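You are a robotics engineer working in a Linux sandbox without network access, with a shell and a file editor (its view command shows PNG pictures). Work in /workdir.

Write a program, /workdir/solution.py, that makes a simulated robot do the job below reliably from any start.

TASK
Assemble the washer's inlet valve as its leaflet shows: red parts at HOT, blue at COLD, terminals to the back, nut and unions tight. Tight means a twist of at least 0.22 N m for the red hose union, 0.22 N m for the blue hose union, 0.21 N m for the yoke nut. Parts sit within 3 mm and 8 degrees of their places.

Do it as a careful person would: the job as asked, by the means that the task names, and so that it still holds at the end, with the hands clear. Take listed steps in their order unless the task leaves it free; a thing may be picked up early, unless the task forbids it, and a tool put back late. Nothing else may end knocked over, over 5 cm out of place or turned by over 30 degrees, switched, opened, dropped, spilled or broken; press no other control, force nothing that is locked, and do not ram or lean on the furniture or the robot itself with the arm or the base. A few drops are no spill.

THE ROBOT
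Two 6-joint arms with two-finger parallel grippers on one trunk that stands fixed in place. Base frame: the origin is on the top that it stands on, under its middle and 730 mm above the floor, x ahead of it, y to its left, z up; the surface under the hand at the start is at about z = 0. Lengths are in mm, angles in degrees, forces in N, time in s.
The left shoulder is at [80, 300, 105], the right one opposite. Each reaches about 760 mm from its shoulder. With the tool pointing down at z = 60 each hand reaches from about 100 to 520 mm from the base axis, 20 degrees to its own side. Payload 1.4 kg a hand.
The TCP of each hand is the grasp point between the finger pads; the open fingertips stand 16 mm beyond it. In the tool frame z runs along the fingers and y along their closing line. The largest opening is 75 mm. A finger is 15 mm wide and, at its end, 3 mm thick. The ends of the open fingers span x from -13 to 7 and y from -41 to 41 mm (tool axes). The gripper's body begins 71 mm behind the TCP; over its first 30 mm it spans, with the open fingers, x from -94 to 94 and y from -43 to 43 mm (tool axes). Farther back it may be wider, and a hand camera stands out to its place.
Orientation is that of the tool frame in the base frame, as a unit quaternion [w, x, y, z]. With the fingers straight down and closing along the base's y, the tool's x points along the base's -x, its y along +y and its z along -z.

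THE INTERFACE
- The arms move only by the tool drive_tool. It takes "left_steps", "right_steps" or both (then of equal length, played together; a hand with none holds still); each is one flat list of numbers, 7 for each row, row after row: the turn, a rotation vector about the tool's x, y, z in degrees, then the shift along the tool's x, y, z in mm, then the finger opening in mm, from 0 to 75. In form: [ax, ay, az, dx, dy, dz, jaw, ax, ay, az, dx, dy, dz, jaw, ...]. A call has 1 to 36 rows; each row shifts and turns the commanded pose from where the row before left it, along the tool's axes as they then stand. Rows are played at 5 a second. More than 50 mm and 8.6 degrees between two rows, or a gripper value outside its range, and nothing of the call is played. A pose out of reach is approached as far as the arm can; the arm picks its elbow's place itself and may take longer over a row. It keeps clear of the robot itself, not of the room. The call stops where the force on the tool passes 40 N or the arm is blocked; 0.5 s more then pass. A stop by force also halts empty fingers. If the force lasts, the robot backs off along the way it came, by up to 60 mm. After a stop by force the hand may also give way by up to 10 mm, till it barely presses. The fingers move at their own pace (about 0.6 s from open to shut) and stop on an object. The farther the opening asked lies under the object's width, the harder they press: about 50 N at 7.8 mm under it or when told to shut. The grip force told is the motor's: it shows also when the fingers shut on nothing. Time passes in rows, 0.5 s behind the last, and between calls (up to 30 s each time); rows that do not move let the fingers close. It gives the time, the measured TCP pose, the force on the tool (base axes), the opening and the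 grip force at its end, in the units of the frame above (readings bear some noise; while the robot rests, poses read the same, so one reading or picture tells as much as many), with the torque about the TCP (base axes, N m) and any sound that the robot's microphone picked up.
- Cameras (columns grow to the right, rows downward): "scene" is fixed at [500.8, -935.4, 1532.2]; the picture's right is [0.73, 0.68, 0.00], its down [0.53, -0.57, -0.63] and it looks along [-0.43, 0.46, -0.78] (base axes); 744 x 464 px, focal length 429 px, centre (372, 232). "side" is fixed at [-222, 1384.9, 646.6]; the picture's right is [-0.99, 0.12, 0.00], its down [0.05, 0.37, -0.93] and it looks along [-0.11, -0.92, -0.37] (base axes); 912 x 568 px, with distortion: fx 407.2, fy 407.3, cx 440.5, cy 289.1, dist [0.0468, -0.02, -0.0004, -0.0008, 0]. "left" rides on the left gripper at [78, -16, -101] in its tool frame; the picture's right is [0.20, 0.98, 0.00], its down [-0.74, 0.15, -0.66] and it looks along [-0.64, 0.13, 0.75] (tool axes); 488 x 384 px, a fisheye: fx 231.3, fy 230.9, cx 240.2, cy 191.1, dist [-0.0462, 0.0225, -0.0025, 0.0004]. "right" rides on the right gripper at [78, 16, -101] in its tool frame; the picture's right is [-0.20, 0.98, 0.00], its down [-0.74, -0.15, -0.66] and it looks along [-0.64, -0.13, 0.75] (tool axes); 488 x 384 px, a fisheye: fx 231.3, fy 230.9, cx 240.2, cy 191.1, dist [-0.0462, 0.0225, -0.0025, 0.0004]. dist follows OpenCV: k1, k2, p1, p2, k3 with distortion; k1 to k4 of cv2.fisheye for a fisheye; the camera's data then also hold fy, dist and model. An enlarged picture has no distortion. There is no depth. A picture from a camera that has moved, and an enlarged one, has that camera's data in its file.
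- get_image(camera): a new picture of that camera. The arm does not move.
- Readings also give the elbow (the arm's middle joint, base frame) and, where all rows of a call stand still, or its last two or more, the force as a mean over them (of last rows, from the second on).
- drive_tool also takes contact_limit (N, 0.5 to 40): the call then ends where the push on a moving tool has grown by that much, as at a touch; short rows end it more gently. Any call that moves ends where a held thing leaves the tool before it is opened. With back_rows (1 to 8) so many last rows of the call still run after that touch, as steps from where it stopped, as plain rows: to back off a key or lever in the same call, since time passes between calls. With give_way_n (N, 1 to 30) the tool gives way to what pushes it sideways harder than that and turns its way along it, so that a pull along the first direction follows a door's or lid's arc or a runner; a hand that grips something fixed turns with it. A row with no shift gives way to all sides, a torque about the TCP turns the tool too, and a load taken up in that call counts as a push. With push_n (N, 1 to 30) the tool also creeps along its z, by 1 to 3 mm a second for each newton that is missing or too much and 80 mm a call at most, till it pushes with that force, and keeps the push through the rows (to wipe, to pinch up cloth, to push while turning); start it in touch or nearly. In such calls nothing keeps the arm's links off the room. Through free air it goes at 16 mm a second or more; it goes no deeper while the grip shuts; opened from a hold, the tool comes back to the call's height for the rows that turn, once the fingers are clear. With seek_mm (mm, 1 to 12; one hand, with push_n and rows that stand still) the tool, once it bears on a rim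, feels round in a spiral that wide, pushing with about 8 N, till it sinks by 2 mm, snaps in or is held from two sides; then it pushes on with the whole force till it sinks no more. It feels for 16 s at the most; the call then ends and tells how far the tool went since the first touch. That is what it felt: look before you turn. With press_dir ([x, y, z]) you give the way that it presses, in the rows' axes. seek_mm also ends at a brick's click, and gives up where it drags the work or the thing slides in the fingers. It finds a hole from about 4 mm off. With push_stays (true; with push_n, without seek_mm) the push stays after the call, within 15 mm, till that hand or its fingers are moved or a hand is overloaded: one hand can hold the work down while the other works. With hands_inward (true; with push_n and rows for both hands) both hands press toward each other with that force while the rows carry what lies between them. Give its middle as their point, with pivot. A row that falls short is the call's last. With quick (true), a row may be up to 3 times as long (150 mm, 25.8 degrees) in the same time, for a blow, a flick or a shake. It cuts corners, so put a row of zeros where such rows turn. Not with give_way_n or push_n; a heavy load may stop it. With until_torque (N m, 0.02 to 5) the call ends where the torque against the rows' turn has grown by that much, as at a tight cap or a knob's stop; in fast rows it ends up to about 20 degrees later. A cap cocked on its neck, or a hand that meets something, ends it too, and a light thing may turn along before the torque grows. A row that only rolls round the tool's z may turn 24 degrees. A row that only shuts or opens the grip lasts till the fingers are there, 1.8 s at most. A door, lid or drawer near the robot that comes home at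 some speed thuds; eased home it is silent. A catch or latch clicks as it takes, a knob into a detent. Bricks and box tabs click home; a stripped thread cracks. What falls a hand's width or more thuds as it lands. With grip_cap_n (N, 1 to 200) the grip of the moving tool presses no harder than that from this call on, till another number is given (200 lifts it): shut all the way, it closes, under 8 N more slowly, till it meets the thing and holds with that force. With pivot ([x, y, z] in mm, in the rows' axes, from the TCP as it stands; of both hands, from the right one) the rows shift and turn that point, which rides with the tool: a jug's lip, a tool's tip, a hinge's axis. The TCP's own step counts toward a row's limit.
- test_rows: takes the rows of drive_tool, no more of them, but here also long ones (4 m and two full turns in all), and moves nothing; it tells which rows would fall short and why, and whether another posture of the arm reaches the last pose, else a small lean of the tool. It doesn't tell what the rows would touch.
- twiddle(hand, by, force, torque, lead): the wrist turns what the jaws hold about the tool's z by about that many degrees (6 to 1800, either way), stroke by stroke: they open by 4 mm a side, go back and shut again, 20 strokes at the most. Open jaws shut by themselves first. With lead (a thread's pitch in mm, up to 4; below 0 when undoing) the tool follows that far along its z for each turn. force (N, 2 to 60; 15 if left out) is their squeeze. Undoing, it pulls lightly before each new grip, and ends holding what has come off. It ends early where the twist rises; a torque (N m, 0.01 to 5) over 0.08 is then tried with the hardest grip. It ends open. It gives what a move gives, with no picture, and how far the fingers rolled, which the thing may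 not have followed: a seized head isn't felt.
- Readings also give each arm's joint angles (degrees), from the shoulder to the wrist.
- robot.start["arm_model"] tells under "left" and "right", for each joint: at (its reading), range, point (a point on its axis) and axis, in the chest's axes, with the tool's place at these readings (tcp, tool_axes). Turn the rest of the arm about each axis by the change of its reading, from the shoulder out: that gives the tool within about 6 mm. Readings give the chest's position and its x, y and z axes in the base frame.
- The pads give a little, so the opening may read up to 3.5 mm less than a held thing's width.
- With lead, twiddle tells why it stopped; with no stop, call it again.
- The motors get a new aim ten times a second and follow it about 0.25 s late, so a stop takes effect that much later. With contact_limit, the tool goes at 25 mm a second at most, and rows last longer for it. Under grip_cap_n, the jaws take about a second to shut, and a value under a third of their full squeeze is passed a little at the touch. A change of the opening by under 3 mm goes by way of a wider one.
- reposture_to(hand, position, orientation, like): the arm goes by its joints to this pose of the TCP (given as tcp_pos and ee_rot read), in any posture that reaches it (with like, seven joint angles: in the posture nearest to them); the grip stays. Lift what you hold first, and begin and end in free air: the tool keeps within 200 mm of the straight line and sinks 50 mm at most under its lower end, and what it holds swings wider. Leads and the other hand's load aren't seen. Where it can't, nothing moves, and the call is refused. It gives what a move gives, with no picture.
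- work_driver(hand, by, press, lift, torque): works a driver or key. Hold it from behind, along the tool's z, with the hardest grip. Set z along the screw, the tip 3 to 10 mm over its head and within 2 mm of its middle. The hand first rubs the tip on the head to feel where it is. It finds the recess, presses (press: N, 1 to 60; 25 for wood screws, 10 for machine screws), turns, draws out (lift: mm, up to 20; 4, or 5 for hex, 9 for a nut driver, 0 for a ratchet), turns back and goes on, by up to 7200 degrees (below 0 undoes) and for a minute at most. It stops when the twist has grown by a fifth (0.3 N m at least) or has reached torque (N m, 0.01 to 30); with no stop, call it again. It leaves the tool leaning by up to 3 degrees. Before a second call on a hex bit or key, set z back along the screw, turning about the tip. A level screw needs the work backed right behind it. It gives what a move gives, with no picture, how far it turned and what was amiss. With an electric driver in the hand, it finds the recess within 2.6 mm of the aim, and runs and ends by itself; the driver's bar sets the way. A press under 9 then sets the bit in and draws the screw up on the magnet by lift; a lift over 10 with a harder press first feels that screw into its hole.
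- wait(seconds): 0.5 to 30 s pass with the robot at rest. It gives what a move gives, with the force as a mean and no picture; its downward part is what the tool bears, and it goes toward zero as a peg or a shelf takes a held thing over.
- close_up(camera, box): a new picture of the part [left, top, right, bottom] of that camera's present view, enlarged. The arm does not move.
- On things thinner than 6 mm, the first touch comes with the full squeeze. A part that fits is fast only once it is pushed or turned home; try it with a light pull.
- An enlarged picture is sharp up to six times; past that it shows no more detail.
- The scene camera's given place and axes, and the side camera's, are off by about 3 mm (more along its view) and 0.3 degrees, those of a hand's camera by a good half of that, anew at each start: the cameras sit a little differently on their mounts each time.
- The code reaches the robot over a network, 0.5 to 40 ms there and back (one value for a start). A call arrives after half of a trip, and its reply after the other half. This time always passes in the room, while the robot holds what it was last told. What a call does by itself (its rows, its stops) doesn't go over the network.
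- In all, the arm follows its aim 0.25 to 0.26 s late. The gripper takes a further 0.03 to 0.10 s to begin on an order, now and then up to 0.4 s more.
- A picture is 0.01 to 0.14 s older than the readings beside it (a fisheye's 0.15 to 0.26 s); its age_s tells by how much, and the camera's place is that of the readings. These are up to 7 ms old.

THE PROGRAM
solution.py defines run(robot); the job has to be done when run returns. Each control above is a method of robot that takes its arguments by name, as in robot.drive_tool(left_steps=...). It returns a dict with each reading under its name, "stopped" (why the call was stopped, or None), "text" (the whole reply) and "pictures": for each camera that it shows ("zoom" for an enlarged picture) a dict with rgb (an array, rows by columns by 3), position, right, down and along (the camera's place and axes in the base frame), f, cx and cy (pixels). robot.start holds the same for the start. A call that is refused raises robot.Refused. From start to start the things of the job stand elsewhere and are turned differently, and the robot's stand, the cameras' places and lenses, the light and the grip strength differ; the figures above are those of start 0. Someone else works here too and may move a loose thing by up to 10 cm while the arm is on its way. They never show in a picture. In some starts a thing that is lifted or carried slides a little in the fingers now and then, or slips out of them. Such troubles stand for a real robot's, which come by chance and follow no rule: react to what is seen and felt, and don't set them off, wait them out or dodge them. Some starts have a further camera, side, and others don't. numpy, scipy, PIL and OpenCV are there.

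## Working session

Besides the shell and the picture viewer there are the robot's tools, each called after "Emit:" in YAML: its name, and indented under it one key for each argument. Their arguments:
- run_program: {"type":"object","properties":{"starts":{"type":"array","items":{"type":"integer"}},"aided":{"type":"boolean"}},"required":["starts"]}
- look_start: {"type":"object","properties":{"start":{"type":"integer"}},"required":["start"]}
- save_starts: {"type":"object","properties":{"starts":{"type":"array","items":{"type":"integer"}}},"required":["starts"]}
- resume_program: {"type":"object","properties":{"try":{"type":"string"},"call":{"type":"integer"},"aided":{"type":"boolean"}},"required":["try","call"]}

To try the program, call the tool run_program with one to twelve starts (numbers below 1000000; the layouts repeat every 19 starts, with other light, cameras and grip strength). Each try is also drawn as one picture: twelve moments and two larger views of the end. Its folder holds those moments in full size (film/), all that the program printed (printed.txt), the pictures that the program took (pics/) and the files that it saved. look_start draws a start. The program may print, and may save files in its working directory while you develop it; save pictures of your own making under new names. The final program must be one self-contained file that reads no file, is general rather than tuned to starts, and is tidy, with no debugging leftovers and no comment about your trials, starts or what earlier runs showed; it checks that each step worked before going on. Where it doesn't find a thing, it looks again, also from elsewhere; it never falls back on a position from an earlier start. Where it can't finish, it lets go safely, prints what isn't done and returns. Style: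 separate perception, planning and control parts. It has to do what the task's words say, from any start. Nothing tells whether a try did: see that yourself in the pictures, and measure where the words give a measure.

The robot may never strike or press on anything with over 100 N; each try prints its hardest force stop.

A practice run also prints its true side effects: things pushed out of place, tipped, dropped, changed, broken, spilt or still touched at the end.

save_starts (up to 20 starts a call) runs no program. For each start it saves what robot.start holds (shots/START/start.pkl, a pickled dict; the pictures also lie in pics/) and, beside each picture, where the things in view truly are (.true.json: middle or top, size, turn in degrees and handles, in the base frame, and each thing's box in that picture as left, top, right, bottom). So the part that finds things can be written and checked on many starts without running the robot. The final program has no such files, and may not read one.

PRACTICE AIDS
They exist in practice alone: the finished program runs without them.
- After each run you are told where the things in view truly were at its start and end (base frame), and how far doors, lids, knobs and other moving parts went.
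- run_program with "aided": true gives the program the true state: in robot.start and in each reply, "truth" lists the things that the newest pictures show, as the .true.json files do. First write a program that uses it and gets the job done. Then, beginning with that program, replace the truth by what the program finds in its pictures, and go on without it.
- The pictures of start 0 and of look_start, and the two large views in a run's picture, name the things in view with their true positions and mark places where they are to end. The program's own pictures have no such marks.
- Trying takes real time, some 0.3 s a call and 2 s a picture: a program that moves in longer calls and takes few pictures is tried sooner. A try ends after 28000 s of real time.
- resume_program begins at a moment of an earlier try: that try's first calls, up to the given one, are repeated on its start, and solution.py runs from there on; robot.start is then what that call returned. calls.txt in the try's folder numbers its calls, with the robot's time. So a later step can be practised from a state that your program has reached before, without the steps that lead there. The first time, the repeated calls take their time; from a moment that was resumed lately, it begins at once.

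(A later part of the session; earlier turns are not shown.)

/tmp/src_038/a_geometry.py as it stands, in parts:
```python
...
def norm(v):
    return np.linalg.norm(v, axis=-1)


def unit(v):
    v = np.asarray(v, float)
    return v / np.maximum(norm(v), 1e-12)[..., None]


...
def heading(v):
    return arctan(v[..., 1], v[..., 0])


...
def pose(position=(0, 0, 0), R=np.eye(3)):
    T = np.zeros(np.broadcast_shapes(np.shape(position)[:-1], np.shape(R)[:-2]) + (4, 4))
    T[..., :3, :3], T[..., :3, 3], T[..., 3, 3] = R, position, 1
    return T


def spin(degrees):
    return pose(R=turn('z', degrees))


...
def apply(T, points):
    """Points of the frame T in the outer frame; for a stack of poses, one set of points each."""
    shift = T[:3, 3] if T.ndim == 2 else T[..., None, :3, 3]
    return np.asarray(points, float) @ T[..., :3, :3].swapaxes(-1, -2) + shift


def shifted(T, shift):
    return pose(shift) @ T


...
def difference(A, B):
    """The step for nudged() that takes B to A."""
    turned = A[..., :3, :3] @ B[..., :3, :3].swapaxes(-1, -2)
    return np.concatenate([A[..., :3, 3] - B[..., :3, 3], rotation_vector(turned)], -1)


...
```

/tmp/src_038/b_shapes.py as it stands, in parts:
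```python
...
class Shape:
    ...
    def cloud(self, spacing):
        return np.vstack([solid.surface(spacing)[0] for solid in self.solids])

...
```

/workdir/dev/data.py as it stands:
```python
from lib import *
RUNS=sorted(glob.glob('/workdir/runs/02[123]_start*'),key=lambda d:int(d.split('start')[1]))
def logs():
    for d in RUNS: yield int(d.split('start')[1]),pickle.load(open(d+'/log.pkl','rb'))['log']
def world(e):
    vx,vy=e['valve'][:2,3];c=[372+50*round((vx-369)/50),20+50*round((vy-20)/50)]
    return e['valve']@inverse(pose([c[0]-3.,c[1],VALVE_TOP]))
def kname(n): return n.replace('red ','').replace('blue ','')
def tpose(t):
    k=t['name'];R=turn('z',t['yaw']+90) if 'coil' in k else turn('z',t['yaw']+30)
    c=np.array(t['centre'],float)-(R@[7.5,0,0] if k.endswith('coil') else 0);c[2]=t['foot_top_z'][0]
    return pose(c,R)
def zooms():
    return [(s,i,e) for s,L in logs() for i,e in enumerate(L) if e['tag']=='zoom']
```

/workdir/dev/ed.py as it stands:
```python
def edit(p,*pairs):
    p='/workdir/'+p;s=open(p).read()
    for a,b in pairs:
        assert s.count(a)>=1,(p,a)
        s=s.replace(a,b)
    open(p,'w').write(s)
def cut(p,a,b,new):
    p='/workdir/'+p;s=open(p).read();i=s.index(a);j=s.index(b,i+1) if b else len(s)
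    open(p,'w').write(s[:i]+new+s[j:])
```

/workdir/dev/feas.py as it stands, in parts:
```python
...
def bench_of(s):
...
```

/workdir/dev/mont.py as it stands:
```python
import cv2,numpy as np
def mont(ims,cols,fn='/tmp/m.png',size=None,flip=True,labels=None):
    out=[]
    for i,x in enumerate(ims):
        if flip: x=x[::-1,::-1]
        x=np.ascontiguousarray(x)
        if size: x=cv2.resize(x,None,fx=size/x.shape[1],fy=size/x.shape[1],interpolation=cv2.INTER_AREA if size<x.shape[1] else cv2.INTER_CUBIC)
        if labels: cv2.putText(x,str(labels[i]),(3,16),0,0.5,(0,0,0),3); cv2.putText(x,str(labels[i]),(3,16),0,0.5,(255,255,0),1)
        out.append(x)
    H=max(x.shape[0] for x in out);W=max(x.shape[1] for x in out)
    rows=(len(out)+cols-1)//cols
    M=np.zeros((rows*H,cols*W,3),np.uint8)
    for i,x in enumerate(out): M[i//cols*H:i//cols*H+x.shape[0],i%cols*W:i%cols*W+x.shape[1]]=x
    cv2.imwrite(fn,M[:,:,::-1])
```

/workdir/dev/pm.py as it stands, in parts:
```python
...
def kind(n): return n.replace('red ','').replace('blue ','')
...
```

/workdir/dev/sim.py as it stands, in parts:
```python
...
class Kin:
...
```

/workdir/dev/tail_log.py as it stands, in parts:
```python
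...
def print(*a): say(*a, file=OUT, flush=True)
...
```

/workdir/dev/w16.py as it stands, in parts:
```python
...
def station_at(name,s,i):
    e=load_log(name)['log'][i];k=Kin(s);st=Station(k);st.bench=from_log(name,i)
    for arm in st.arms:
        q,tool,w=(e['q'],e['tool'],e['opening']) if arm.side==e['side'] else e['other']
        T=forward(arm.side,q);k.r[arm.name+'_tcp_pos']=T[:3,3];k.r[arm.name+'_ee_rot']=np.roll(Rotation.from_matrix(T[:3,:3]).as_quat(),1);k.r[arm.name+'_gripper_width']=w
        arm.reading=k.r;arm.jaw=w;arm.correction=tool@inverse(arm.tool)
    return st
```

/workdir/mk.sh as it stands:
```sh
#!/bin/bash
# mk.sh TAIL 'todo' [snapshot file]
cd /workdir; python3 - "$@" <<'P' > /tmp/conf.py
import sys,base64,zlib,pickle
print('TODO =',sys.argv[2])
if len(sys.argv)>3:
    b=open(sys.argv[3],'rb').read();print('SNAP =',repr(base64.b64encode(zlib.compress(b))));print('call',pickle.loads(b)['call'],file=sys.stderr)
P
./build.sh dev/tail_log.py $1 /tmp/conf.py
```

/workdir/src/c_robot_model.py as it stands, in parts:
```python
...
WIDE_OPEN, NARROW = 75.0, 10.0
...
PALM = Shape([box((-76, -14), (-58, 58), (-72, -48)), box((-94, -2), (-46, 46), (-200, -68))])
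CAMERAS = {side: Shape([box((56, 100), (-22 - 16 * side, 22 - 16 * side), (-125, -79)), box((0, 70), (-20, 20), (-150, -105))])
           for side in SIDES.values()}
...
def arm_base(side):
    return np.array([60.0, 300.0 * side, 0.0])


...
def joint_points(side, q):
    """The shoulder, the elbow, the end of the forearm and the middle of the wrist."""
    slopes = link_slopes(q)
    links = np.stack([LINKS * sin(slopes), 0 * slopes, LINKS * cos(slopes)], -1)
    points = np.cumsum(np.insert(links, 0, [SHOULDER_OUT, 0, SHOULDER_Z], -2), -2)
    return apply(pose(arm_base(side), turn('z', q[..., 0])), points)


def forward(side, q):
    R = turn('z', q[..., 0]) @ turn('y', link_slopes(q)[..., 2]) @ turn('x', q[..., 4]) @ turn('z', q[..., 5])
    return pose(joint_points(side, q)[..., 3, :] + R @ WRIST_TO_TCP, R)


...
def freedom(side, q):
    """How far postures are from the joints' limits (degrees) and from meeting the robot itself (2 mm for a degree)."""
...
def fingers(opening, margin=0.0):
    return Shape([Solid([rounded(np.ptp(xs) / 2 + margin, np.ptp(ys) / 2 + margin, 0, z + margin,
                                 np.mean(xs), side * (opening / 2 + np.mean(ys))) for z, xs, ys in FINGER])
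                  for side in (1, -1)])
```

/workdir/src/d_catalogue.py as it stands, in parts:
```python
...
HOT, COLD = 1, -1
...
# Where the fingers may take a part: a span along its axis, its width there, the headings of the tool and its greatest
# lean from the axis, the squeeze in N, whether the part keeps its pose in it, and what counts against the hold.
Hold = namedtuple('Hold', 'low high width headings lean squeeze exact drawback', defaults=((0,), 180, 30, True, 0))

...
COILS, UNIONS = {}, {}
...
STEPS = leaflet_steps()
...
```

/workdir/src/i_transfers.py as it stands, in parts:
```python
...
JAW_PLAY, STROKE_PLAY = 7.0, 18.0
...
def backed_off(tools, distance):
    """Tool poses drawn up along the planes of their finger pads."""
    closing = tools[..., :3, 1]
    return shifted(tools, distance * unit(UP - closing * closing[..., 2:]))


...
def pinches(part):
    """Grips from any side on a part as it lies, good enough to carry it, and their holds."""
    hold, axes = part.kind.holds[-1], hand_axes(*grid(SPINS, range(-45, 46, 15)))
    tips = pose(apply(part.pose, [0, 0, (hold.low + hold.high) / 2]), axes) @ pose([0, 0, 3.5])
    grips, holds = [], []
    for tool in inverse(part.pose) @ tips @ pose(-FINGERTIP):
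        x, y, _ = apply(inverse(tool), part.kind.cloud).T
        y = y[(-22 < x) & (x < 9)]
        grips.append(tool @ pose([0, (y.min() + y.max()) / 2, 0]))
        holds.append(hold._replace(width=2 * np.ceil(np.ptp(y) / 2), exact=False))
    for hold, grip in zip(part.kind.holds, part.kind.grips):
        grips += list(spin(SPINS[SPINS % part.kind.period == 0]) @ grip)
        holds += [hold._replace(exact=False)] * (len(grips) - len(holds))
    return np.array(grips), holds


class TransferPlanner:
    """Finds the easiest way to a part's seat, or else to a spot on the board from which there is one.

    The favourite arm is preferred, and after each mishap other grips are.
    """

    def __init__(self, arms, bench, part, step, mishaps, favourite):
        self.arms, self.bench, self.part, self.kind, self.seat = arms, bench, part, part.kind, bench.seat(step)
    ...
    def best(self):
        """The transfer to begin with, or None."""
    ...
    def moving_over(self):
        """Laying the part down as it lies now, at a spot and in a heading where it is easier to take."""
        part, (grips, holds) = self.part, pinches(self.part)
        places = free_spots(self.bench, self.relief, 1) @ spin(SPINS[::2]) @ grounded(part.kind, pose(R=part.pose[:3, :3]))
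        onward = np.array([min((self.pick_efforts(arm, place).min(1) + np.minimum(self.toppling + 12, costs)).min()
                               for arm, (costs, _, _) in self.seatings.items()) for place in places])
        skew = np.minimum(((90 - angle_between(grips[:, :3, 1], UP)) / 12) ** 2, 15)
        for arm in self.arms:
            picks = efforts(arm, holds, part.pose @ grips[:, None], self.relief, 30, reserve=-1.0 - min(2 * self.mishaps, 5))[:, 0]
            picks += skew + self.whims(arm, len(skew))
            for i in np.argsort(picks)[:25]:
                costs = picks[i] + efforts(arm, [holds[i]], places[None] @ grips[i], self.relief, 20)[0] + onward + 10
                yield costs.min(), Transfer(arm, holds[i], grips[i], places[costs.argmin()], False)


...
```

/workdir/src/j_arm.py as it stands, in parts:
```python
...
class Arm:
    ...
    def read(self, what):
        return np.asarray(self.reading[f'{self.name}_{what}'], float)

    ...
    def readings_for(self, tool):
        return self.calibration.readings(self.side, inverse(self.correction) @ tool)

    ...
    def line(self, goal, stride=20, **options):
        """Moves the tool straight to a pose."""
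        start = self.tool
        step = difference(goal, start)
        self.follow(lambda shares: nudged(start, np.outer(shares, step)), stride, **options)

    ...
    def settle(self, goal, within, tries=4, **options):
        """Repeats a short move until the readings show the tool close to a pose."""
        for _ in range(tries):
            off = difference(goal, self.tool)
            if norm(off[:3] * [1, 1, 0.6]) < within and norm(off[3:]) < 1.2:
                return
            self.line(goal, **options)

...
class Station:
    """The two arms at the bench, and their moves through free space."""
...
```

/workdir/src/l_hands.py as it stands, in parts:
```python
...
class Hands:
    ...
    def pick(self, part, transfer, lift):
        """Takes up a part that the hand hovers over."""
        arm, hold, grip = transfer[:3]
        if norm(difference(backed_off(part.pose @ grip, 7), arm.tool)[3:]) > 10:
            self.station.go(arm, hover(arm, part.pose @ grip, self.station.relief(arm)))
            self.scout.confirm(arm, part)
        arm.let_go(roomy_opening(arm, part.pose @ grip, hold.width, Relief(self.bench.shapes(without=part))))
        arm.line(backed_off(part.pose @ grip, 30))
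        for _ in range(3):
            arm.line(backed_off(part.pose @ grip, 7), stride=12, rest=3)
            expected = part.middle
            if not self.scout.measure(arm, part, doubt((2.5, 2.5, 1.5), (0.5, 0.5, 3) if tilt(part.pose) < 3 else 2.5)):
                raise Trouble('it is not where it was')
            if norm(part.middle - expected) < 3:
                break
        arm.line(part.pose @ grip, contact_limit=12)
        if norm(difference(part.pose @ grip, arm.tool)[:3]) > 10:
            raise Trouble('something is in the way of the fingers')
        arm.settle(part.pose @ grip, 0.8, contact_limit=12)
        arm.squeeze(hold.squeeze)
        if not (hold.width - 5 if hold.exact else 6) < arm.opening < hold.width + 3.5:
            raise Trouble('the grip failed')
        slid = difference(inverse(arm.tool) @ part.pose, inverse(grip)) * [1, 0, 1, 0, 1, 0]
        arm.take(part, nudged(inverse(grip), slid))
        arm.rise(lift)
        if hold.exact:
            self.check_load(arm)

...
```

```bash
cd /workdir/dev; cat > w34.py <<'P'
from lib import *
R=sum([pickle.load(open(f,'rb')) for f in glob.glob('../runs/042_*/edge.pkl')],[]);print(len(R),Counter(r[2][:30] for r in R))
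Q=np.array([r[0] for r in R if 'body' in r[2]])
cl=lambda s,d:np.vstack([s.vertices,s.cloud(d)])
parts=dict(f75=cl(fingers(75),5),palm=cl(PALM,10),cam=cl(CAMERAS[1],10))
T=forward(1,Q);J=joint_points(1,Q)
def D(P):
    P=apply(T,P);sh=J[:,None,0];al=unit(J[:,None,1]-sh);near=sh+al*np.clip(np.sum((P-sh)*al,-1,keepdims=True),0,264)
    b=P-arm_base(1)
    return dict(box=norm(np.maximum(np.abs(b)-[36,100,40],0)).min(1),arm=norm(P-near).min(1),cyl=np.where(b[...,2]<150,norm(b[...,:2]),999).min(1))
F={(a,b):v for a,P in parts.items() for b,v in D(P).items()}
for k,v in F.items(): print(k,np.percentile(v,[0,2,10,25,50,75,90]).round(1))
o=np.argsort(F['f75','box'])
for i in o[::6]: print(T[i,:3,3].round(),Q[i].round(),' '.join(f'{F[k][i]:5.0f}' for k in F))
P
export OMP_NUM_THREADS=1 OPENBLAS_NUM_THREADS=1; python3 w34.py
```

```text
340 Counter({'ow 6: the arm would meet the r': 338, '': 2})
('f75', 'box') [ 0.   0.   0.   3.4 12.4 26.6 38.4]
('f75', 'arm') [ 43.   44.7  46.4  49.3  62.8  91.5 107.9]
('f75', 'cyl') [ 33.7  38.6  48.   58.4  68.5  85.9 103.4]
('palm', 'box') [12.8 21.  32.1 42.1 56.2 67.9 80.7]
('palm', 'arm') [ 45.9  48.4  53.9  61.1  75.4 107.3 123.8]
('palm', 'cyl') [ 63.3  67.1  70.9  78.4  90.9 123.6 141. ]
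('cam', 'box') [ 31.4  49.   63.6  75.7  87.8 100.5 110.9]
('cam', 'arm') [ 17.   18.5  25.1  34.5  60.3  98.6 112.1]
('cam', 'cyl') [ 30.5  35.7  47.3  56.3  75.8 113.2 129.4]
[119. 168.  22.] [-75.   4. 131.  72.   7.  87.]     0    94   102    51    96   115   106   147   163
[116. 222.  20.] [-74.  -5. 142.  64. -19. -31.]     0    83    92    26    91   108    41    38    46
[122. 382.  39.] [ 55.   9. 130.  73.   3.   6.]     0   103    96    50   120   140    94    30    72
[114. 259.  38.] [-42.  14. 134.  76. -10. -31.]     0    65    57    32    88   108    67    57    75
[139. 356.  19.] [ 44.  20. 130.  72.  -1. -22.]     0    93    72    34   115   129    97    62    90
[111. 259.  38.] [-44.  -7. 141.  73. -12. -41.]     0    45    47    34    61    79    64    56    69
[120. 214.  39.] [-65.  16. 127.  76. -11. -17.]     0   103    94    46   125   145    82    42    89
[137. 223.  23.] [-59.  15. 130.  70.  -7.   9.]     0   105    84    36   123   138    80    32    64
[111. 247.  41.] [-36. -11. 141.  71.  -2. -27.]     0    51    49    49    66    84    85    46    57
[111. 381.  15.] [ 54.  19. 131.  70.  -4.  -5.]     0   114    87    38   127   138    75    34    68
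[123. 279.  43.] [-24.   8. 136.  75.  -5. -11.]     1    73    63    50    91   108    91    17    61
[131. 189.  22.] [-63.   1. 133.  63.   3.  28.]     1   103   106    50   117   136    79    45    62
[142. 255.  18.] [-38.  -5. 141.  65.   5.  41.]     2    58    59    34    73    92    80    49    62
[118. 258.  39.] [-10.  -6. 142.  71.   6. -18.]     3    50    39    61    64    84    94    39    54
[ 99. 215.  32.] [-49. -16. 143.  66.   0. -35.]     3    48    58    43    62    82    78    63    75
[115. 162.  38.] [-44.   2. 132.  74.   6. -86.]     4    85   104    64    89   108   121   153   173
[144. 346.  28.] [ 45.   5. 136.  71.  -2. -46.]     5    58    56    38    77    94   110    96   114
[147. 229.  15.] [-53.   4. 136.  65.   2.  46.]     5    72    72    30    90   104    89    76    92
[145. 363.  35.] [ 28. -15. 141.  67. -17. -50.]     6    58    75    63    73    91    76    73    84
[125. 178.  31.] [-57.   2. 130.  78.  18. 105.]     6    86    95    61    88   108   117   148   164
[140. 358.  42.] [ 30. -11. 138.  78.  12.  90.]     7    45    56    73    48    67    76   109   122
[147. 363.  30.] [ 54.  20. 127.  77.   1. -40.]     7    78    69    39   100   117   107   105   136
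[143. 197.  27.] [-40. -14. 141.  68.  23.  90.]     8    66    82    52    70    87    94   106   121
[140. 263.  18.] [-22.  14. 134.  69.   7.  22.]     8    92    75    55   108   125    90    20    50
[122. 308.  16.] [ -6.  18. 137.  69.  -9. -13.]     9    88    52    67    99   105    69    18    46
[148. 345.  21.] [ 45.  -3. 140.  71.  -4. -76.]    10    52    56    36    53    71   113   112   131
[157. 211.  18.] [-45. -20. 145.  61.  13.  80.]    11    67    78    39    65    83    93   102   116
[149. 251.  25.] [-45.  -8. 141.  71.   5.  80.]    12    49    58    42    50    69   110   106   119
[146. 384.  30.] [ 53. -13. 140.  71.  -9. -89.]    12    58    77    51    60    79   118   120   135
[150. 350.  39.] [ 57.   6. 134.  75.   5. -54.]    13    55    60    34    66    85   112   114   137
[151. 345.  21.] [ 26.  -8. 141.  73. -15. -95.]    14    50    58    57    52    69   117   112   130
[137. 172.  24.] [-79.   1. 134.  60. -15.  11.]    15   120   121    53   130   147    67    38    57
[145. 277.  27.] [ 15. -16. 146.  64.   9. -23.]    15    52    51    41    58    76    80    42    47
[167. 398.  24.] [ 65. -19. 145.  61.   4. -85.]    16    71    85    32    69    86   109   119   135
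[136. 244.  29.] [-21. -13. 143.  66.  -2. -42.]    17    46    56    63    62    82    73    74    81
[152. 343.  44.] [  4.  -8. 138.  73.  -0.  54.]    18    45    58    75    58    78   102    78    89
[133. 374.  14.] [ 38.   2. 138.  63.   2.  29.]    19    83    76    63    96   114    64    36    48
[146. 343.  29.] [ 31.  -6. 139.  72.  17.  70.]    20    45    58    73    60    79    55    76    91
[164. 359.  12.] [ 47.  -0. 139.  59.  12.  -1.]    21   112    99    39   118   133    69    26    44
[143. 284.  24.] [ 10.   5. 138.  67.   9.  -3.]    22    84    60    64    96   112    87    18    36
[138. 287.  20.] [  3.  20. 133.  71.   7.   4.]    23   100    63    80   113   121    92    24    59
[164. 252.  34.] [-27. -23. 143.  64.  10.  54.]    25    50    68    56    65    85    73    56    71
[137. 252.  23.] [-10.   2. 139.  65.  11.  -3.]    27    86    66    78    97   112    82    21    35
[155. 321.  36.] [ 13. -17. 141.  68.  12.  50.]    28    46    64    75    63    82    69    48    60
[169. 380.  35.] [ 32. -27. 144.  67.  11. 102.]    28    53    71    52    55    74    74   114   128
[169. 343.  45.] [ 31. -20. 140.  71.  -8. -74.]    30    49    68    70    54    74   126   110   125
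[171. 311.  40.] [ -4. -16. 139.  74. -21. -87.]    32    46    65    75    54    73    78   108   122
[171. 276.  30.] [-32. -12. 141.  66.  -0.  57.]    33    51    68    48    63    80    99    81    93
[158. 294.  28.] [-14.  11. 132.  70.  -5.   6.]    34    98    79    78   116   132    96    27    54
[158. 246.  43.] [-20. -23. 142.  66.  -6. -50.]    35    46    65    75    64    83    80    84    90
[156. 340.  32.] [  7.   4. 135.  69.  -4.  21.]    37    82    73    87    99   118    99    28    51
[185. 330.  30.] [ 22. -25. 145.  66.  -8. -95.]    39    54    71    55    54    73   130   110   125
[158. 383.  16.] [ 28.   5. 133.  62.  -8.   7.]    42   119   108    88   130   146    81    34    56
[160. 363.  37.] [ 38.  -5. 135.  67.  11.  27.]    46    96   103    80   109   127    81    25    40
[178. 345.  12.] [ 17.   0. 136.  59.  -4.  -5.]    57   124   121    89   130   147    76    31    51
[184. 276.  23.] [ -3.   4. 133.  64.  10.  14.]    68   121   120   112   132   150    89    36    57
[188. 360.  34.] [  9.  -1. 133.  63. -12.   4.]    80   120   121   123   132   150    91    36    55
```

```bash
cd /workdir/dev; python3 - <<'P'
from ed import edit
edit('src/d_catalogue.py',
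("""# lean from the axis, the squeeze in N, whether the part keeps its pose in it, and what counts against the hold.
Hold = namedtuple('Hold', 'low high width headings lean squeeze exact drawback', defaults=((0,), 180, 30, True, 0))""",
"""# lean from the axis, the squeeze in N, whether the part keeps its pose in it, what counts against the hold, and how far
# the closing fingers draw the part along their line.
Hold = namedtuple('Hold', 'low high width headings lean squeeze exact drawback draw', defaults=((0,), 180, 30, True, 0, 0))"""))
edit('src/i_transfers.py',
("""        holds += [hold._replace(exact=False)] * (len(grips) - len(holds))
    return np.array(grips), holds
""","""        holds += [hold._replace(exact=False)] * (len(grips) - len(holds))
    return np.array(grips), holds


def with_draws(grips, holds):
    \"\"\"Some grips as they are and also off centre, so that one finger reaches farther than the hand could.\"\"\"
    variants = [(grip @ pose([0, draw, 0]), hold._replace(width=hold.width + 2 * abs(draw), drawback=abs(draw) / 8, draw=draw))
                for grip, hold in zip(grips, holds) for draw in (0, -8, 8, -15, 15)
                if hold.width + 2 * abs(draw) + JAW_PLAY <= WIDE_OPEN]
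    return np.array([grip for grip, _ in variants]), [hold for _, hold in variants]
"""),
("part, (grips, holds) = self.part, pinches(self.part)","part, (grips, holds) = self.part, with_draws(*pinches(self.part))"))
edit('src/l_hands.py',
("* [1, 0, 1, 0, 1, 0]\n","* [1, 0, 1, 0, 1, 0] + [0, hold.draw, 0, 0, 0, 0]\n"))
edit('src/j_arm.py',
('''        """Repeats a short move until the readings show the tool close to a pose."""
        for _ in range(tries):
            off = difference(goal, self.tool)
            if norm(off[:3] * [1, 1, 0.6]) < within and norm(off[3:]) < 1.2:
                return
''','''        """Repeats a short move until the readings show the tool close to a pose, or pressing on something."""
        free = self.read('contact_force')
        for _ in range(tries):
            off, push = difference(goal, self.tool), norm(self.read('contact_force') - free)
            if norm(off[:3] * [1, 1, 0.6]) < within and norm(off[3:]) < 1.2 or push > options.get('contact_limit', np.inf):
                return
'''))
P
cat > w35.py <<'P'
from w16 import *
st=station_at('039_start26',26,390);b=st.bench;arm=st.arms[0]
p=[p for p in b.things if p.kind.name=='blue hose union'][0];T0=p.pose;step=STEPS[15]
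for dx in (6,0,-4,-8,-12,-16):
  for m in (0,2):
    p.pose=shifted(T0,[dx,0,0]);t=time.time();tr=TransferPlanner(st.arms,b,p,step,m,None).best()
    print(dx,m,f'{time.time()-t:.1f}s',tr and (tr.hold.width,tr.hold.draw,freedom(1,arm.readings_for(p.pose@tr.grip)).round(1),arm.readings_for(p.pose@tr.grip).round(),forward(1,arm.readings_for(p.pose@tr.grip))[:3,3].round()))
P
export OMP_NUM_THREADS=1 OPENBLAS_NUM_THREADS=1; python3 w35.py
```

```text
6 0 1.6s (36, 0, np.float64(5.6), array([ 25.,  -4., 137.,  67., -17., -46.]), array([151., 363.,  29.]))
6 2 1.5s (66, -15, np.float64(10.2), array([ 29., -11., 140.,  62.,  -8., -33.]), array([162., 356.,  26.]))
0 0 1.5s (66, -15, np.float64(8.9), array([ 32.,  -7., 138.,  63.,  -6., -30.]), array([157., 358.,  26.]))
0 2 1.6s (36, 0, np.float64(2.7), array([ 29.,  -1., 136.,  68., -15., -43.]), array([146., 364.,  28.]))
-4 0 1.5s (66, -15, np.float64(6.9), array([ 33.,  -8., 139.,  63.,  -7., -29.]), array([153., 358.,  26.]))
-4 2 1.5s (36, 0, np.float64(0.7), array([ 29.,  -2., 137.,  68., -16., -42.]), array([142., 364.,  28.]))
-8 0 1.5s (66, -15, np.float64(4.9), array([ 36.,  -3., 137.,  65.,  -5., -26.]), array([149., 359.,  25.]))
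-8 2 1.5s (36, 0, np.float64(-1.3), array([ 30.,  -3., 138.,  68., -16., -42.]), array([138., 365.,  28.]))
-12 0 1.5s (66, -15, np.float64(2.8), array([ 41.,   6., 133.,  68.,  -3., -23.]), array([146., 361.,  25.]))
-12 2 1.5s (66, -15, np.float64(2.8), array([ 41.,   6., 133.,  68.,  -3., -23.]), array([146., 361.,  25.]))
-16 0 1.4s (66, -15, np.float64(0.8), array([ 41.,   6., 134.,  68.,  -3., -22.]), array([142., 361.,  24.]))
-16 2 1.5s (66, -15, np.float64(0.8), array([ 41.,   6., 134.,  68.,  -3., -22.]), array([142., 361.,  24.]))
```

```bash
cd /workdir/dev; python3 - <<'P'
from ed import edit
edit('src/i_transfers.py',("np.argsort(picks)[:25]","np.argsort(picks)[:40]"))
P
export OMP_NUM_THREADS=1 OPENBLAS_NUM_THREADS=1; (timeout 560 python3 feas.py 45 7 3 8 > /tmp/f1.txt &  timeout 560 python3 feas.py 45 15 9 10 11 > /tmp/f2.txt; wait); cat /tmp/f1.txt /tmp/f2.txt; cd ..; ./mk.sh dev/x6.py "{'steps':[11,13,15]}"
```

```text
7 plunger guide at HOT [169. 201.  14.] 98 ['r43>35t20 l20>20F', 'r33>35t30 l20>20F', 'l28>35t35 l20>20F', 'l33>35t30 l20>20F', 'l36>35t30 l20>20F', 'l17>17t98 r43>35t20 l20>20F', 'l2>2t98 r43>35t20 l20>20F', 'r41>35t25 l20>20F']
7 hose union at COLD [134. 347.  14.] 113 ['l21>21t113 l43>35t35 r15>15F', 'l30>30t113 l43>35t35 r15>15F', 'NONE', 'NONE', 'l32>32t113 r43>35t35 r15>15F', 'l29>29t113 r43>35t35 r15>15F', 'l30>30t113 r43>35t35 r15>15F', 'l28>28t113 l43>35t35 r15>15F']
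3 plunger guide at HOT [175.  30.  14.] 98 ['r43>35t20 r20>20F', 'r33>35t30 r20>20F', 'l28>35t35 r20>20F', 'l33>35t30 r20>20F', 'l38>35t25 r20>20F', 'l45>35t20 r20>20F', 'l7>7t98 r43>35t20 r20>20F', 'r41>35t25 r20>20F']
3 coil at COLD [188. 213.  22.] 19 []
3 hose union at COLD [195. 126.  28.] 26 []
8 coil at COLD [181.  60.  23.] 21 []
15 diaphragm at HOT [204. 126.  14.] 42 []
15 plunger guide at HOT [591. 304.  14.] 98 ['l19>19t98 r43>35t20 l20>20F', 'l30>30t98 r45>35t20 l20>20F', 'l26>26t98 r43>35t20 l20>20F', 'l22>22t98 r45>35t20 l20>20F', 'l36>35t30 l20>20F', 'l38>35t25 l20>20F', 'l41>35t25 l20>20F', 'l32>35t35 l20>20F']
15 coil at HOT [ 406. -179.   29.] r5>5t0 l20>20F
15 coil at COLD [480. 181.  29.] l15>15t0 r25>25F
15 strainer at HOT [176. 324.   9.] 90 ['l16>16t90 l45>45F', 'l5>5t90 l45>45F', 'l25>25t90 r45>45F', 'l15>15t90 l45>45F', 'l18>18t90 r45>45F', 'l18>18t90 l45>45F', 'l30>30t90 r45>45F', 'l15>15t90 l45>45F']
15 hose union at COLD [195. 262.  28.] 26 []
9 plunger guide at HOT [595. 300.  14.] 98 ['l19>19t98 r43>35t20 l20>20F', 'l32>32t98 r43>35t20 l20>20F', 'l26>26t98 r43>35t20 l20>20F', 'l22>22t98 r43>35t20 l20>20F', 'l41>35t25 l20>20F', 'l38>35t25 l20>20F', 'l41>35t25 l20>20F', 'l41>35t25 l20>20F']
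9 coil at HOT [191.  44.  22.] 18 []
9 coil at COLD [253. 366.  29.] l5>5t0 r25>25F
9 hose union at COLD [194. 233.  28.] 23 []
10 diaphragm at HOT [517. 352.  11.] 121 ['l6>6t121 l46>35t40 r15>15F', 'l9>9t121 l46>35t40 r15>15F', 'l9>9t121 r46>35t40 r15>15F', 'l15>15t121 l46>35t40 r15>15F', 'l6>6t121 l46>35t40 r15>15F', 'l41>35t45 r15>15F', 'l11>11t121 l46>35t40 r15>15F', 'l11>11t121 l41>35t45 r15>15F']
10 coil at HOT [ 266. -349.   29.] r0>0t0 l20>20F
11 diaphragm at HOT [566. 356.  11.] 123 ['l30>30t123 r43>35t45 l15>15F', 'l22>22t123 r43>35t45 l15>15F', 'l17>17t123 r43>35t45 l15>15F', 'l15>15t123 r48>35t40 l15>15F', 'l30>30t123 r43>35t45 l15>15F', 'l23>23t123 l43>35t45 l15>15F', 'l18>18t123 l43>35t45 l15>15F', 'l19>19t123 r48>35t40 l15>15F']
11 coil at HOT [ 341. -330.   29.] r5>5t0 l20>20F
2414 solution.py
```

```bash
cd /workdir/dev; cat > w36.py <<'P'
from feas import *
st=Station(Kin(7));b=st.bench=bench_of(7);arm=st.arms[0]
for p in [t for t in b.things if t.kind is not UNIONS[COLD]]: b.things.remove(p)
p=b.things[0];T0=p.pose;m=p.middle
for a in range(0,360,30):
    p.pose=pose(m)@spin(a)@pose(-m)@T0;r=[]
    for mis in (0,1,3):
        tr=TransferPlanner(st.arms,b,p,STEPS[15],mis,None).best();r.append(tr and (float(tr.hold.width),tr.hold.draw,float(freedom(1,arm.readings_for(p.pose@tr.grip)).round(1)),float(freedom(1,arm.readings_for(backed_off(p.pose@tr.grip,30))).round(1))))
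    print(round(heading(p.pose[:3,2])),r)
P
export OMP_NUM_THREADS=1 OPENBLAS_NUM_THREADS=1; python3 w36.py
```

```text
-90 [(66.0, -15, 3.9, 5.1), (66.0, -15, 2.3, 3.8), (52.0, -8, -0.4, 1.1)]
-60 [(60.0, -8, 0.5, 2.4), (60.0, -8, 0.5, 2.4), (56.0, -8, -4.4, -0.1)]
-30 [(66.0, 15, 0.7, 1.4), (66.0, 15, 0.7, 1.4), (66.0, 15, 0.7, 1.4)]
0 [None, (66.0, -8, 0.6, -1.0), (66.0, -8, 0.6, -1.0)]
30 [None, None, None]
60 [(66.0, -15, 2.2, 1.4), (66.0, -15, 2.2, 1.4), (52.0, -8, -0.6, -1.1)]
90 [(66.0, -15, 2.0, 1.6), (36.0, 0, -0.6, 0.3), (36.0, 0, -0.6, 0.3)]
120 [(56.0, -8, -0.3, -0.5), (56.0, -8, -0.3, -0.5), (36.0, 0, -3.2, 0.7)]
150 [(66.0, 15, 2.9, 4.4), (36.0, 0, 0.2, 5.3), (36.0, 0, 0.2, 5.3)]
180 [(36.0, 0, 6.7, 7.7), (36.0, 0, 4.9, 7.0), (36.0, 0, 4.9, 7.0)]
-150 [(36.0, 0, 6.6, 9.7), (36.0, 0, 6.6, 9.7), (36.0, 0, 6.6, 9.7)]
-120 [(52.0, -8, 5.5, 6.2), (52.0, -8, 4.4, 4.3), (52.0, -8, 5.5, 6.2)]
```

Emit:
run_program:
  starts: [197,26,64,83,102,121]
  aided: true

```text
start 197: the program ran to its end; ended at 533 s after 336 calls; force stops 0; side effects: none; picture: runs/043_start197/film.png
truly, at the start (base frame, mm): diaphragm middle [492.0, 388.0, 20.0], turned 32.0 degrees; plunger middle [335.0, 374.0, 26.0], turned 54.0 degrees; plunger guide middle [169.0, 201.0, 13.0], turned -103.0 degrees; red coil middle [511.0, -341.0, 29.0], turned -62.0 degrees; strainer middle [561.0, 256.0, 16.0], turned 17.0 degrees; hose washer middle [289.0, 210.0, 22.0], turned -90.0 degrees; diaphragm middle [386.0, -134.0, 20.0], turned 7.0 degrees; plunger middle [257.0, -195.0, 26.0], turned -179.0 degrees; plunger guide middle [435.0, -370.0, 35.0], turned 57.0 degrees; blue coil middle [297.0, -62.0, 29.0], turned -9.0 degrees; strainer middle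 [241.0, -129.0, 28.0], turned -145.0 degrees; hose washer middle [289.0, -170.0, 22.0], turned -90.0 degrees; coil yoke middle [279.0, 95.0, 22.0], turned -90.0 degrees; red hose union middle [339.0, -273.0, 35.0], turned -12.0 degrees; blue hose union middle [134.0, 347.0, 15.0], turned -48.0 degrees; yoke nut middle [193.0, -73.0, 9.0], turned -111.0 degrees
truly, at the end (base frame, mm): diaphragm middle [492.0, 388.0, 20.0], turned 32.0 degrees; plunger middle [335.0, 374.0, 26.0], turned 54.0 degrees; plunger guide middle [169.0, 201.0, 13.0], turned -103.0 degrees; red coil middle [511.0, -342.0, 29.0], turned -62.0 degrees; strainer middle [561.0, 256.0, 16.0], turned 17.0 degrees; hose washer middle [289.0, 210.0, 22.0], turned -90.0 degrees; diaphragm middle [386.0, -134.0, 20.0], turned 7.0 degrees; plunger guide middle [435.0, -370.0, 35.0], turned 57.0 degrees; blue coil middle [297.0, -62.0, 29.0], turned -9.0 degrees; coil yoke middle [279.0, 96.0, 22.0], turned -88.0 degrees; red hose union middle [339.0, -273.0, 35.0], turned -12.0 degrees; blue hose union middle [389.0, -25.0, 82.0], turned 27.0 degrees; yoke nut middle [193.0, -73.0, 9.0], turned -111.0 degrees; dryer ball middle [282.0, -611.0, 26.0], turned -176.0 degrees; dryer ball middle [360.0, -652.0, 26.0], turned -35.0 degrees; dryer ball middle [287.0, -697.0, 26.0], turned 137.0 degrees

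start 26: the program ran to its end; ended at 466 s after 295 calls; force stops 0; side effects: none; picture: runs/043_start26/film.png
truly, at the start (base frame, mm): diaphragm middle [492.0, 388.0, 20.0], turned 32.0 degrees; plunger middle [335.0, 374.0, 26.0], turned 54.0 degrees; plunger guide middle [169.0, 201.0, 13.0], turned -103.0 degrees; red coil middle [511.0, -341.0, 29.0], turned -62.0 degrees; strainer middle [561.0, 256.0, 16.0], turned 17.0 degrees; hose washer middle [289.0, 210.0, 22.0], turned -90.0 degrees; diaphragm middle [386.0, -134.0, 20.0], turned 7.0 degrees; plunger middle [257.0, -195.0, 26.0], turned -179.0 degrees; plunger guide middle [435.0, -370.0, 35.0], turned 57.0 degrees; blue coil middle [297.0, -62.0, 29.0], turned -9.0 degrees; strainer middle [241.0, -129.0, 28.0], turned -145.0 degrees; hose washer middle [289.0, -170.0, 22.0], turned -90.0 degrees; coil yoke middle [279.0, 95.0, 22.0], turned -90.0 degrees; red hose union middle [339.0, -273.0, 35.0], turned -12.0 degrees; blue hose union middle [134.0, 347.0, 15.0], turned -48.0 degrees; yoke nut middle [193.0, -73.0, 9.0], turned -111.0 degrees
truly, at the end (base frame, mm): diaphragm middle [492.0, 388.0, 20.0], turned 32.0 degrees; plunger middle [335.0, 374.0, 26.0], turned 54.0 degrees; plunger guide middle [169.0, 201.0, 13.0], turned -103.0 degrees; red coil middle [511.0, -341.0, 29.0], turned -62.0 degrees; strainer middle [561.0, 256.0, 16.0], turned 17.0 degrees; hose washer middle [289.0, 210.0, 22.0], turned -90.0 degrees; diaphragm middle [386.0, -134.0, 20.0], turned 7.0 degrees; plunger middle [257.0, -195.0, 26.0], turned -179.0 degrees; plunger guide middle [435.0, -370.0, 35.0], turned 57.0 degrees; blue coil middle [297.0, -62.0, 29.0], turned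 -9.0 degrees; strainer middle [388.0, -26.0, 64.0], turned -176.0 degrees; coil yoke middle [279.0, 95.0, 22.0], turned -90.0 degrees; red hose union middle [339.0, -273.0, 35.0], turned -12.0 degrees; blue hose union middle [388.0, -25.0, 82.0], turned 176.0 degrees; yoke nut middle [193.0, -73.0, 9.0], turned -111.0 degrees; dryer ball middle [282.0, -611.0, 26.0], turned -176.0 degrees

start 64: the program ran to its end; ended at 622 s after 414 calls; force stops 0; side effects: none; picture: runs/043_start64/film.png
truly, at the start (base frame, mm): diaphragm middle [492.0, 388.0, 20.0], turned 32.0 degrees; plunger middle [335.0, 374.0, 26.0], turned 54.0 degrees; plunger guide middle [169.0, 201.0, 13.0], turned -103.0 degrees; red coil middle [511.0, -341.0, 29.0], turned -62.0 degrees; strainer middle [561.0, 256.0, 16.0], turned 17.0 degrees; hose washer middle [289.0, 210.0, 22.0], turned -90.0 degrees; diaphragm middle [386.0, -134.0, 20.0], turned 7.0 degrees; plunger middle [257.0, -195.0, 26.0], turned -179.0 degrees; plunger guide middle [435.0, -370.0, 35.0], turned 57.0 degrees; blue coil middle [297.0, -62.0, 29.0], turned -9.0 degrees; strainer middle [241.0, -129.0, 28.0], turned -145.0 degrees; hose washer middle [289.0, -170.0, 22.0], turned -90.0 degrees; coil yoke middle [279.0, 95.0, 22.0], turned -90.0 degrees; red hose union middle [339.0, -273.0, 35.0], turned -12.0 degrees; blue hose union middle [134.0, 347.0, 15.0], turned -48.0 degrees; yoke nut middle [193.0, -73.0, 9.0], turned -111.0 degrees
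truly, at the end (base frame, mm): diaphragm middle [492.0, 388.0, 20.0], turned 32.0 degrees; plunger middle [335.0, 374.0, 26.0], turned 54.0 degrees; plunger guide middle [169.0, 201.0, 13.0], turned -103.0 degrees; red coil middle [511.0, -342.0, 29.0], turned -62.0 degrees; strainer middle [561.0, 256.0, 16.0], turned 17.0 degrees; hose washer middle [289.0, 210.0, 22.0], turned -90.0 degrees; diaphragm middle [386.0, -134.0, 20.0], turned 7.0 degrees; plunger guide middle [435.0, -370.0, 35.0], turned 57.0 degrees; blue coil middle [297.0, -62.0, 29.0], turned -9.0 degrees; strainer middle [389.0, -25.0, 64.0], turned -174.0 degrees; coil yoke middle [278.0, 96.0, 22.0], turned -85.0 degrees; red hose union middle [339.0, -273.0, 35.0], turned -12.0 degrees; blue hose union middle [389.0, -25.0, 82.0], turned 166.0 degrees; yoke nut middle [193.0, -73.0, 9.0], turned -111.0 degrees; dryer ball middle [282.0, -611.0, 26.0], turned -176.0 degrees; dryer ball middle [360.0, -652.0, 26.0], turned -35.0 degrees

start 83: the program ran to its end; ended at 495 s after 296 calls; force stops 0; side effects: none; picture: runs/043_start83/film.png
truly, at the start (base frame, mm): diaphragm middle [492.0, 388.0, 20.0], turned 32.0 degrees; plunger middle [335.0, 374.0, 26.0], turned 54.0 degrees; plunger guide middle [169.0, 201.0, 13.0], turned -103.0 degrees; red coil middle [511.0, -341.0, 29.0], turned -62.0 degrees; strainer middle [561.0, 256.0, 16.0], turned 17.0 degrees; hose washer middle [289.0, 210.0, 22.0], turned -90.0 degrees; diaphragm middle [386.0, -134.0, 20.0], turned 7.0 degrees; plunger middle [257.0, -195.0, 26.0], turned -179.0 degrees; plunger guide middle [435.0, -370.0, 35.0], turned 57.0 degrees; blue coil middle [297.0, -62.0, 29.0], turned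 -9.0 degrees; hose washer middle [289.0, -170.0, 22.0], turned -90.0 degrees; coil yoke middle [279.0, 95.0, 22.0], turned -90.0 degrees; red hose union middle [339.0, -273.0, 35.0], turned -12.0 degrees; blue hose union middle [134.0, 347.0, 15.0], turned -48.0 degrees; yoke nut middle [193.0, -73.0, 9.0], turned -111.0 degrees; valve body middle [422.0, 20.0, 60.0], turned -90.0 degrees
truly, at the end (base frame, mm): diaphragm middle [492.0, 388.0, 20.0], turned 32.0 degrees; plunger middle [335.0, 374.0, 26.0], turned 54.0 degrees; plunger guide middle [169.0, 201.0, 13.0], turned -103.0 degrees; red coil middle [511.0, -341.0, 29.0], turned -62.0 degrees; strainer middle [561.0, 256.0, 16.0], turned 17.0 degrees; hose washer middle [289.0, 210.0, 22.0], turned -90.0 degrees; diaphragm middle [386.0, -134.0, 20.0], turned 7.0 degrees; plunger guide middle [435.0, -370.0, 35.0], turned 57.0 degrees; blue coil middle [297.0, -62.0, 29.0], turned -9.0 degrees; coil yoke middle [279.0, 95.0, 22.0], turned -90.0 degrees; red hose union middle [339.0, -273.0, 35.0], turned -12.0 degrees; blue hose union middle [389.0, -25.0, 82.0], turned 160.0 degrees; yoke nut middle [193.0, -73.0, 9.0], turned -111.0 degrees; dryer ball middle [282.0, -611.0, 26.0], turned -176.0 degrees; dryer ball middle [360.0, -652.0, 26.0], turned -35.0 degrees; dryer ball middle [287.0, -697.0, 26.0], turned 137.0 degrees

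start 102: the program ran to its end; ended at 469 s after 291 calls; force stops 0; side effects: none; picture: runs/043_start102/film.png
truly, at the start (base frame, mm): diaphragm middle [492.0, 388.0, 20.0], turned 32.0 degrees; plunger middle [335.0, 374.0, 26.0], turned 54.0 degrees; red coil middle [511.0, -341.0, 29.0], turned -62.0 degrees; strainer middle [561.0, 256.0, 16.0], turned 17.0 degrees; hose washer middle [289.0, 210.0, 22.0], turned -90.0 degrees; diaphragm middle [386.0, -134.0, 20.0], turned 7.0 degrees; plunger middle [257.0, -195.0, 26.0], turned -179.0 degrees; plunger guide middle [435.0, -370.0, 35.0], turned 57.0 degrees; blue coil middle [297.0, -62.0, 29.0], turned -9.0 degrees; strainer middle [241.0, -129.0, 28.0], turned -145.0 degrees; hose washer middle [289.0, -170.0, 22.0], turned -90.0 degrees; coil yoke middle [279.0, 95.0, 22.0], turned -90.0 degrees; red hose union middle [339.0, -273.0, 35.0], turned -12.0 degrees; blue hose union middle [134.0, 347.0, 15.0], turned -48.0 degrees; yoke nut middle [193.0, -73.0, 9.0], turned -111.0 degrees; valve body middle [422.0, 20.0, 60.0], turned -90.0 degrees
truly, at the end (base frame, mm): diaphragm middle [492.0, 388.0, 20.0], turned 32.0 degrees; plunger middle [335.0, 374.0, 26.0], turned 54.0 degrees; red coil middle [511.0, -341.0, 29.0], turned -62.0 degrees; strainer middle [561.0, 256.0, 16.0], turned 17.0 degrees; hose washer middle [289.0, 210.0, 22.0], turned -90.0 degrees; diaphragm middle [386.0, -134.0, 20.0], turned 7.0 degrees; plunger guide middle [435.0, -370.0, 35.0], turned 57.0 degrees; blue coil middle [297.0, -62.0, 29.0], turned -9.0 degrees; strainer middle [389.0, -25.0, 64.0], turned -172.0 degrees; coil yoke middle [279.0, 95.0, 22.0], turned -90.0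 degrees; red hose union middle [339.0, -273.0, 35.0], turned -12.0 degrees; blue hose union middle [389.0, -25.0, 82.0], turned -176.0 degrees; yoke nut middle [193.0, -73.0, 9.0], turned -111.0 degrees; dryer ball middle [282.0, -611.0, 26.0], turned -176.0 degrees; dryer ball middle [360.0, -652.0, 26.0], turned -35.0 degrees; dryer ball middle [287.0, -697.0, 26.0], turned 137.0 degrees

start 121: the program ran to its end; ended at 517 s after 322 calls; force stops 0; side effects: none; picture: runs/043_start121/film.png
truly, at the start (base frame, mm): diaphragm middle [492.0, 388.0, 20.0], turned 32.0 degrees; plunger middle [335.0, 374.0, 26.0], turned 54.0 degrees; plunger guide middle [169.0, 201.0, 13.0], turned -103.0 degrees; red coil middle [511.0, -341.0, 29.0], turned -62.0 degrees; strainer middle [561.0, 256.0, 16.0], turned 17.0 degrees; hose washer middle [289.0, 210.0, 22.0], turned -90.0 degrees; diaphragm middle [386.0, -134.0, 20.0], turned 7.0 degrees; plunger middle [257.0, -195.0, 26.0], turned -179.0 degrees; plunger guide middle [435.0, -370.0, 35.0], turned 57.0 degrees; blue coil middle [297.0, -62.0, 29.0], turned -9.0 degrees; strainer middle [241.0, -129.0, 28.0], turned -145.0 degrees; hose washer middle [289.0, -170.0, 22.0], turned -90.0 degrees; coil yoke middle [279.0, 95.0, 22.0], turned -90.0 degrees; red hose union middle [339.0, -273.0, 35.0], turned -12.0 degrees; blue hose union middle [134.0, 347.0, 15.0], turned -48.0 degrees; yoke nut middle [193.0, -73.0, 9.0], turned -111.0 degrees
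truly, at the end (base frame, mm): diaphragm middle [492.0, 388.0, 20.0], turned 32.0 degrees; plunger middle [335.0, 374.0, 26.0], turned 54.0 degrees; plunger guide middle [169.0, 201.0, 13.0], turned -103.0 degrees; red coil middle [511.0, -341.0, 29.0], turned -62.0 degrees; strainer middle [561.0, 256.0, 16.0], turned 17.0 degrees; hose washer middle [289.0, 210.0, 22.0], turned -90.0 degrees; diaphragm middle [386.0, -134.0, 20.0], turned 7.0 degrees; plunger guide middle [435.0, -370.0, 35.0], turned 57.0 degrees; blue coil middle [297.0, -62.0, 29.0], turned -9.0 degrees; strainer middle [388.0, -26.0, 64.0], turned 179.0 degrees; coil yoke middle [279.0, 95.0, 22.0], turned -90.0 degrees; red hose union middle [339.0, -273.0, 35.0], turned -12.0 degrees; blue hose union middle [389.0, -25.0, 82.0], turned 161.0 degrees; yoke nut middle [193.0, -73.0, 9.0], turned -111.0 degrees; dryer ball middle [282.0, -611.0, 26.0], turned -176.0 degrees; dryer ball middle [360.0, -652.0, 26.0], turned -35.0 degrees
```

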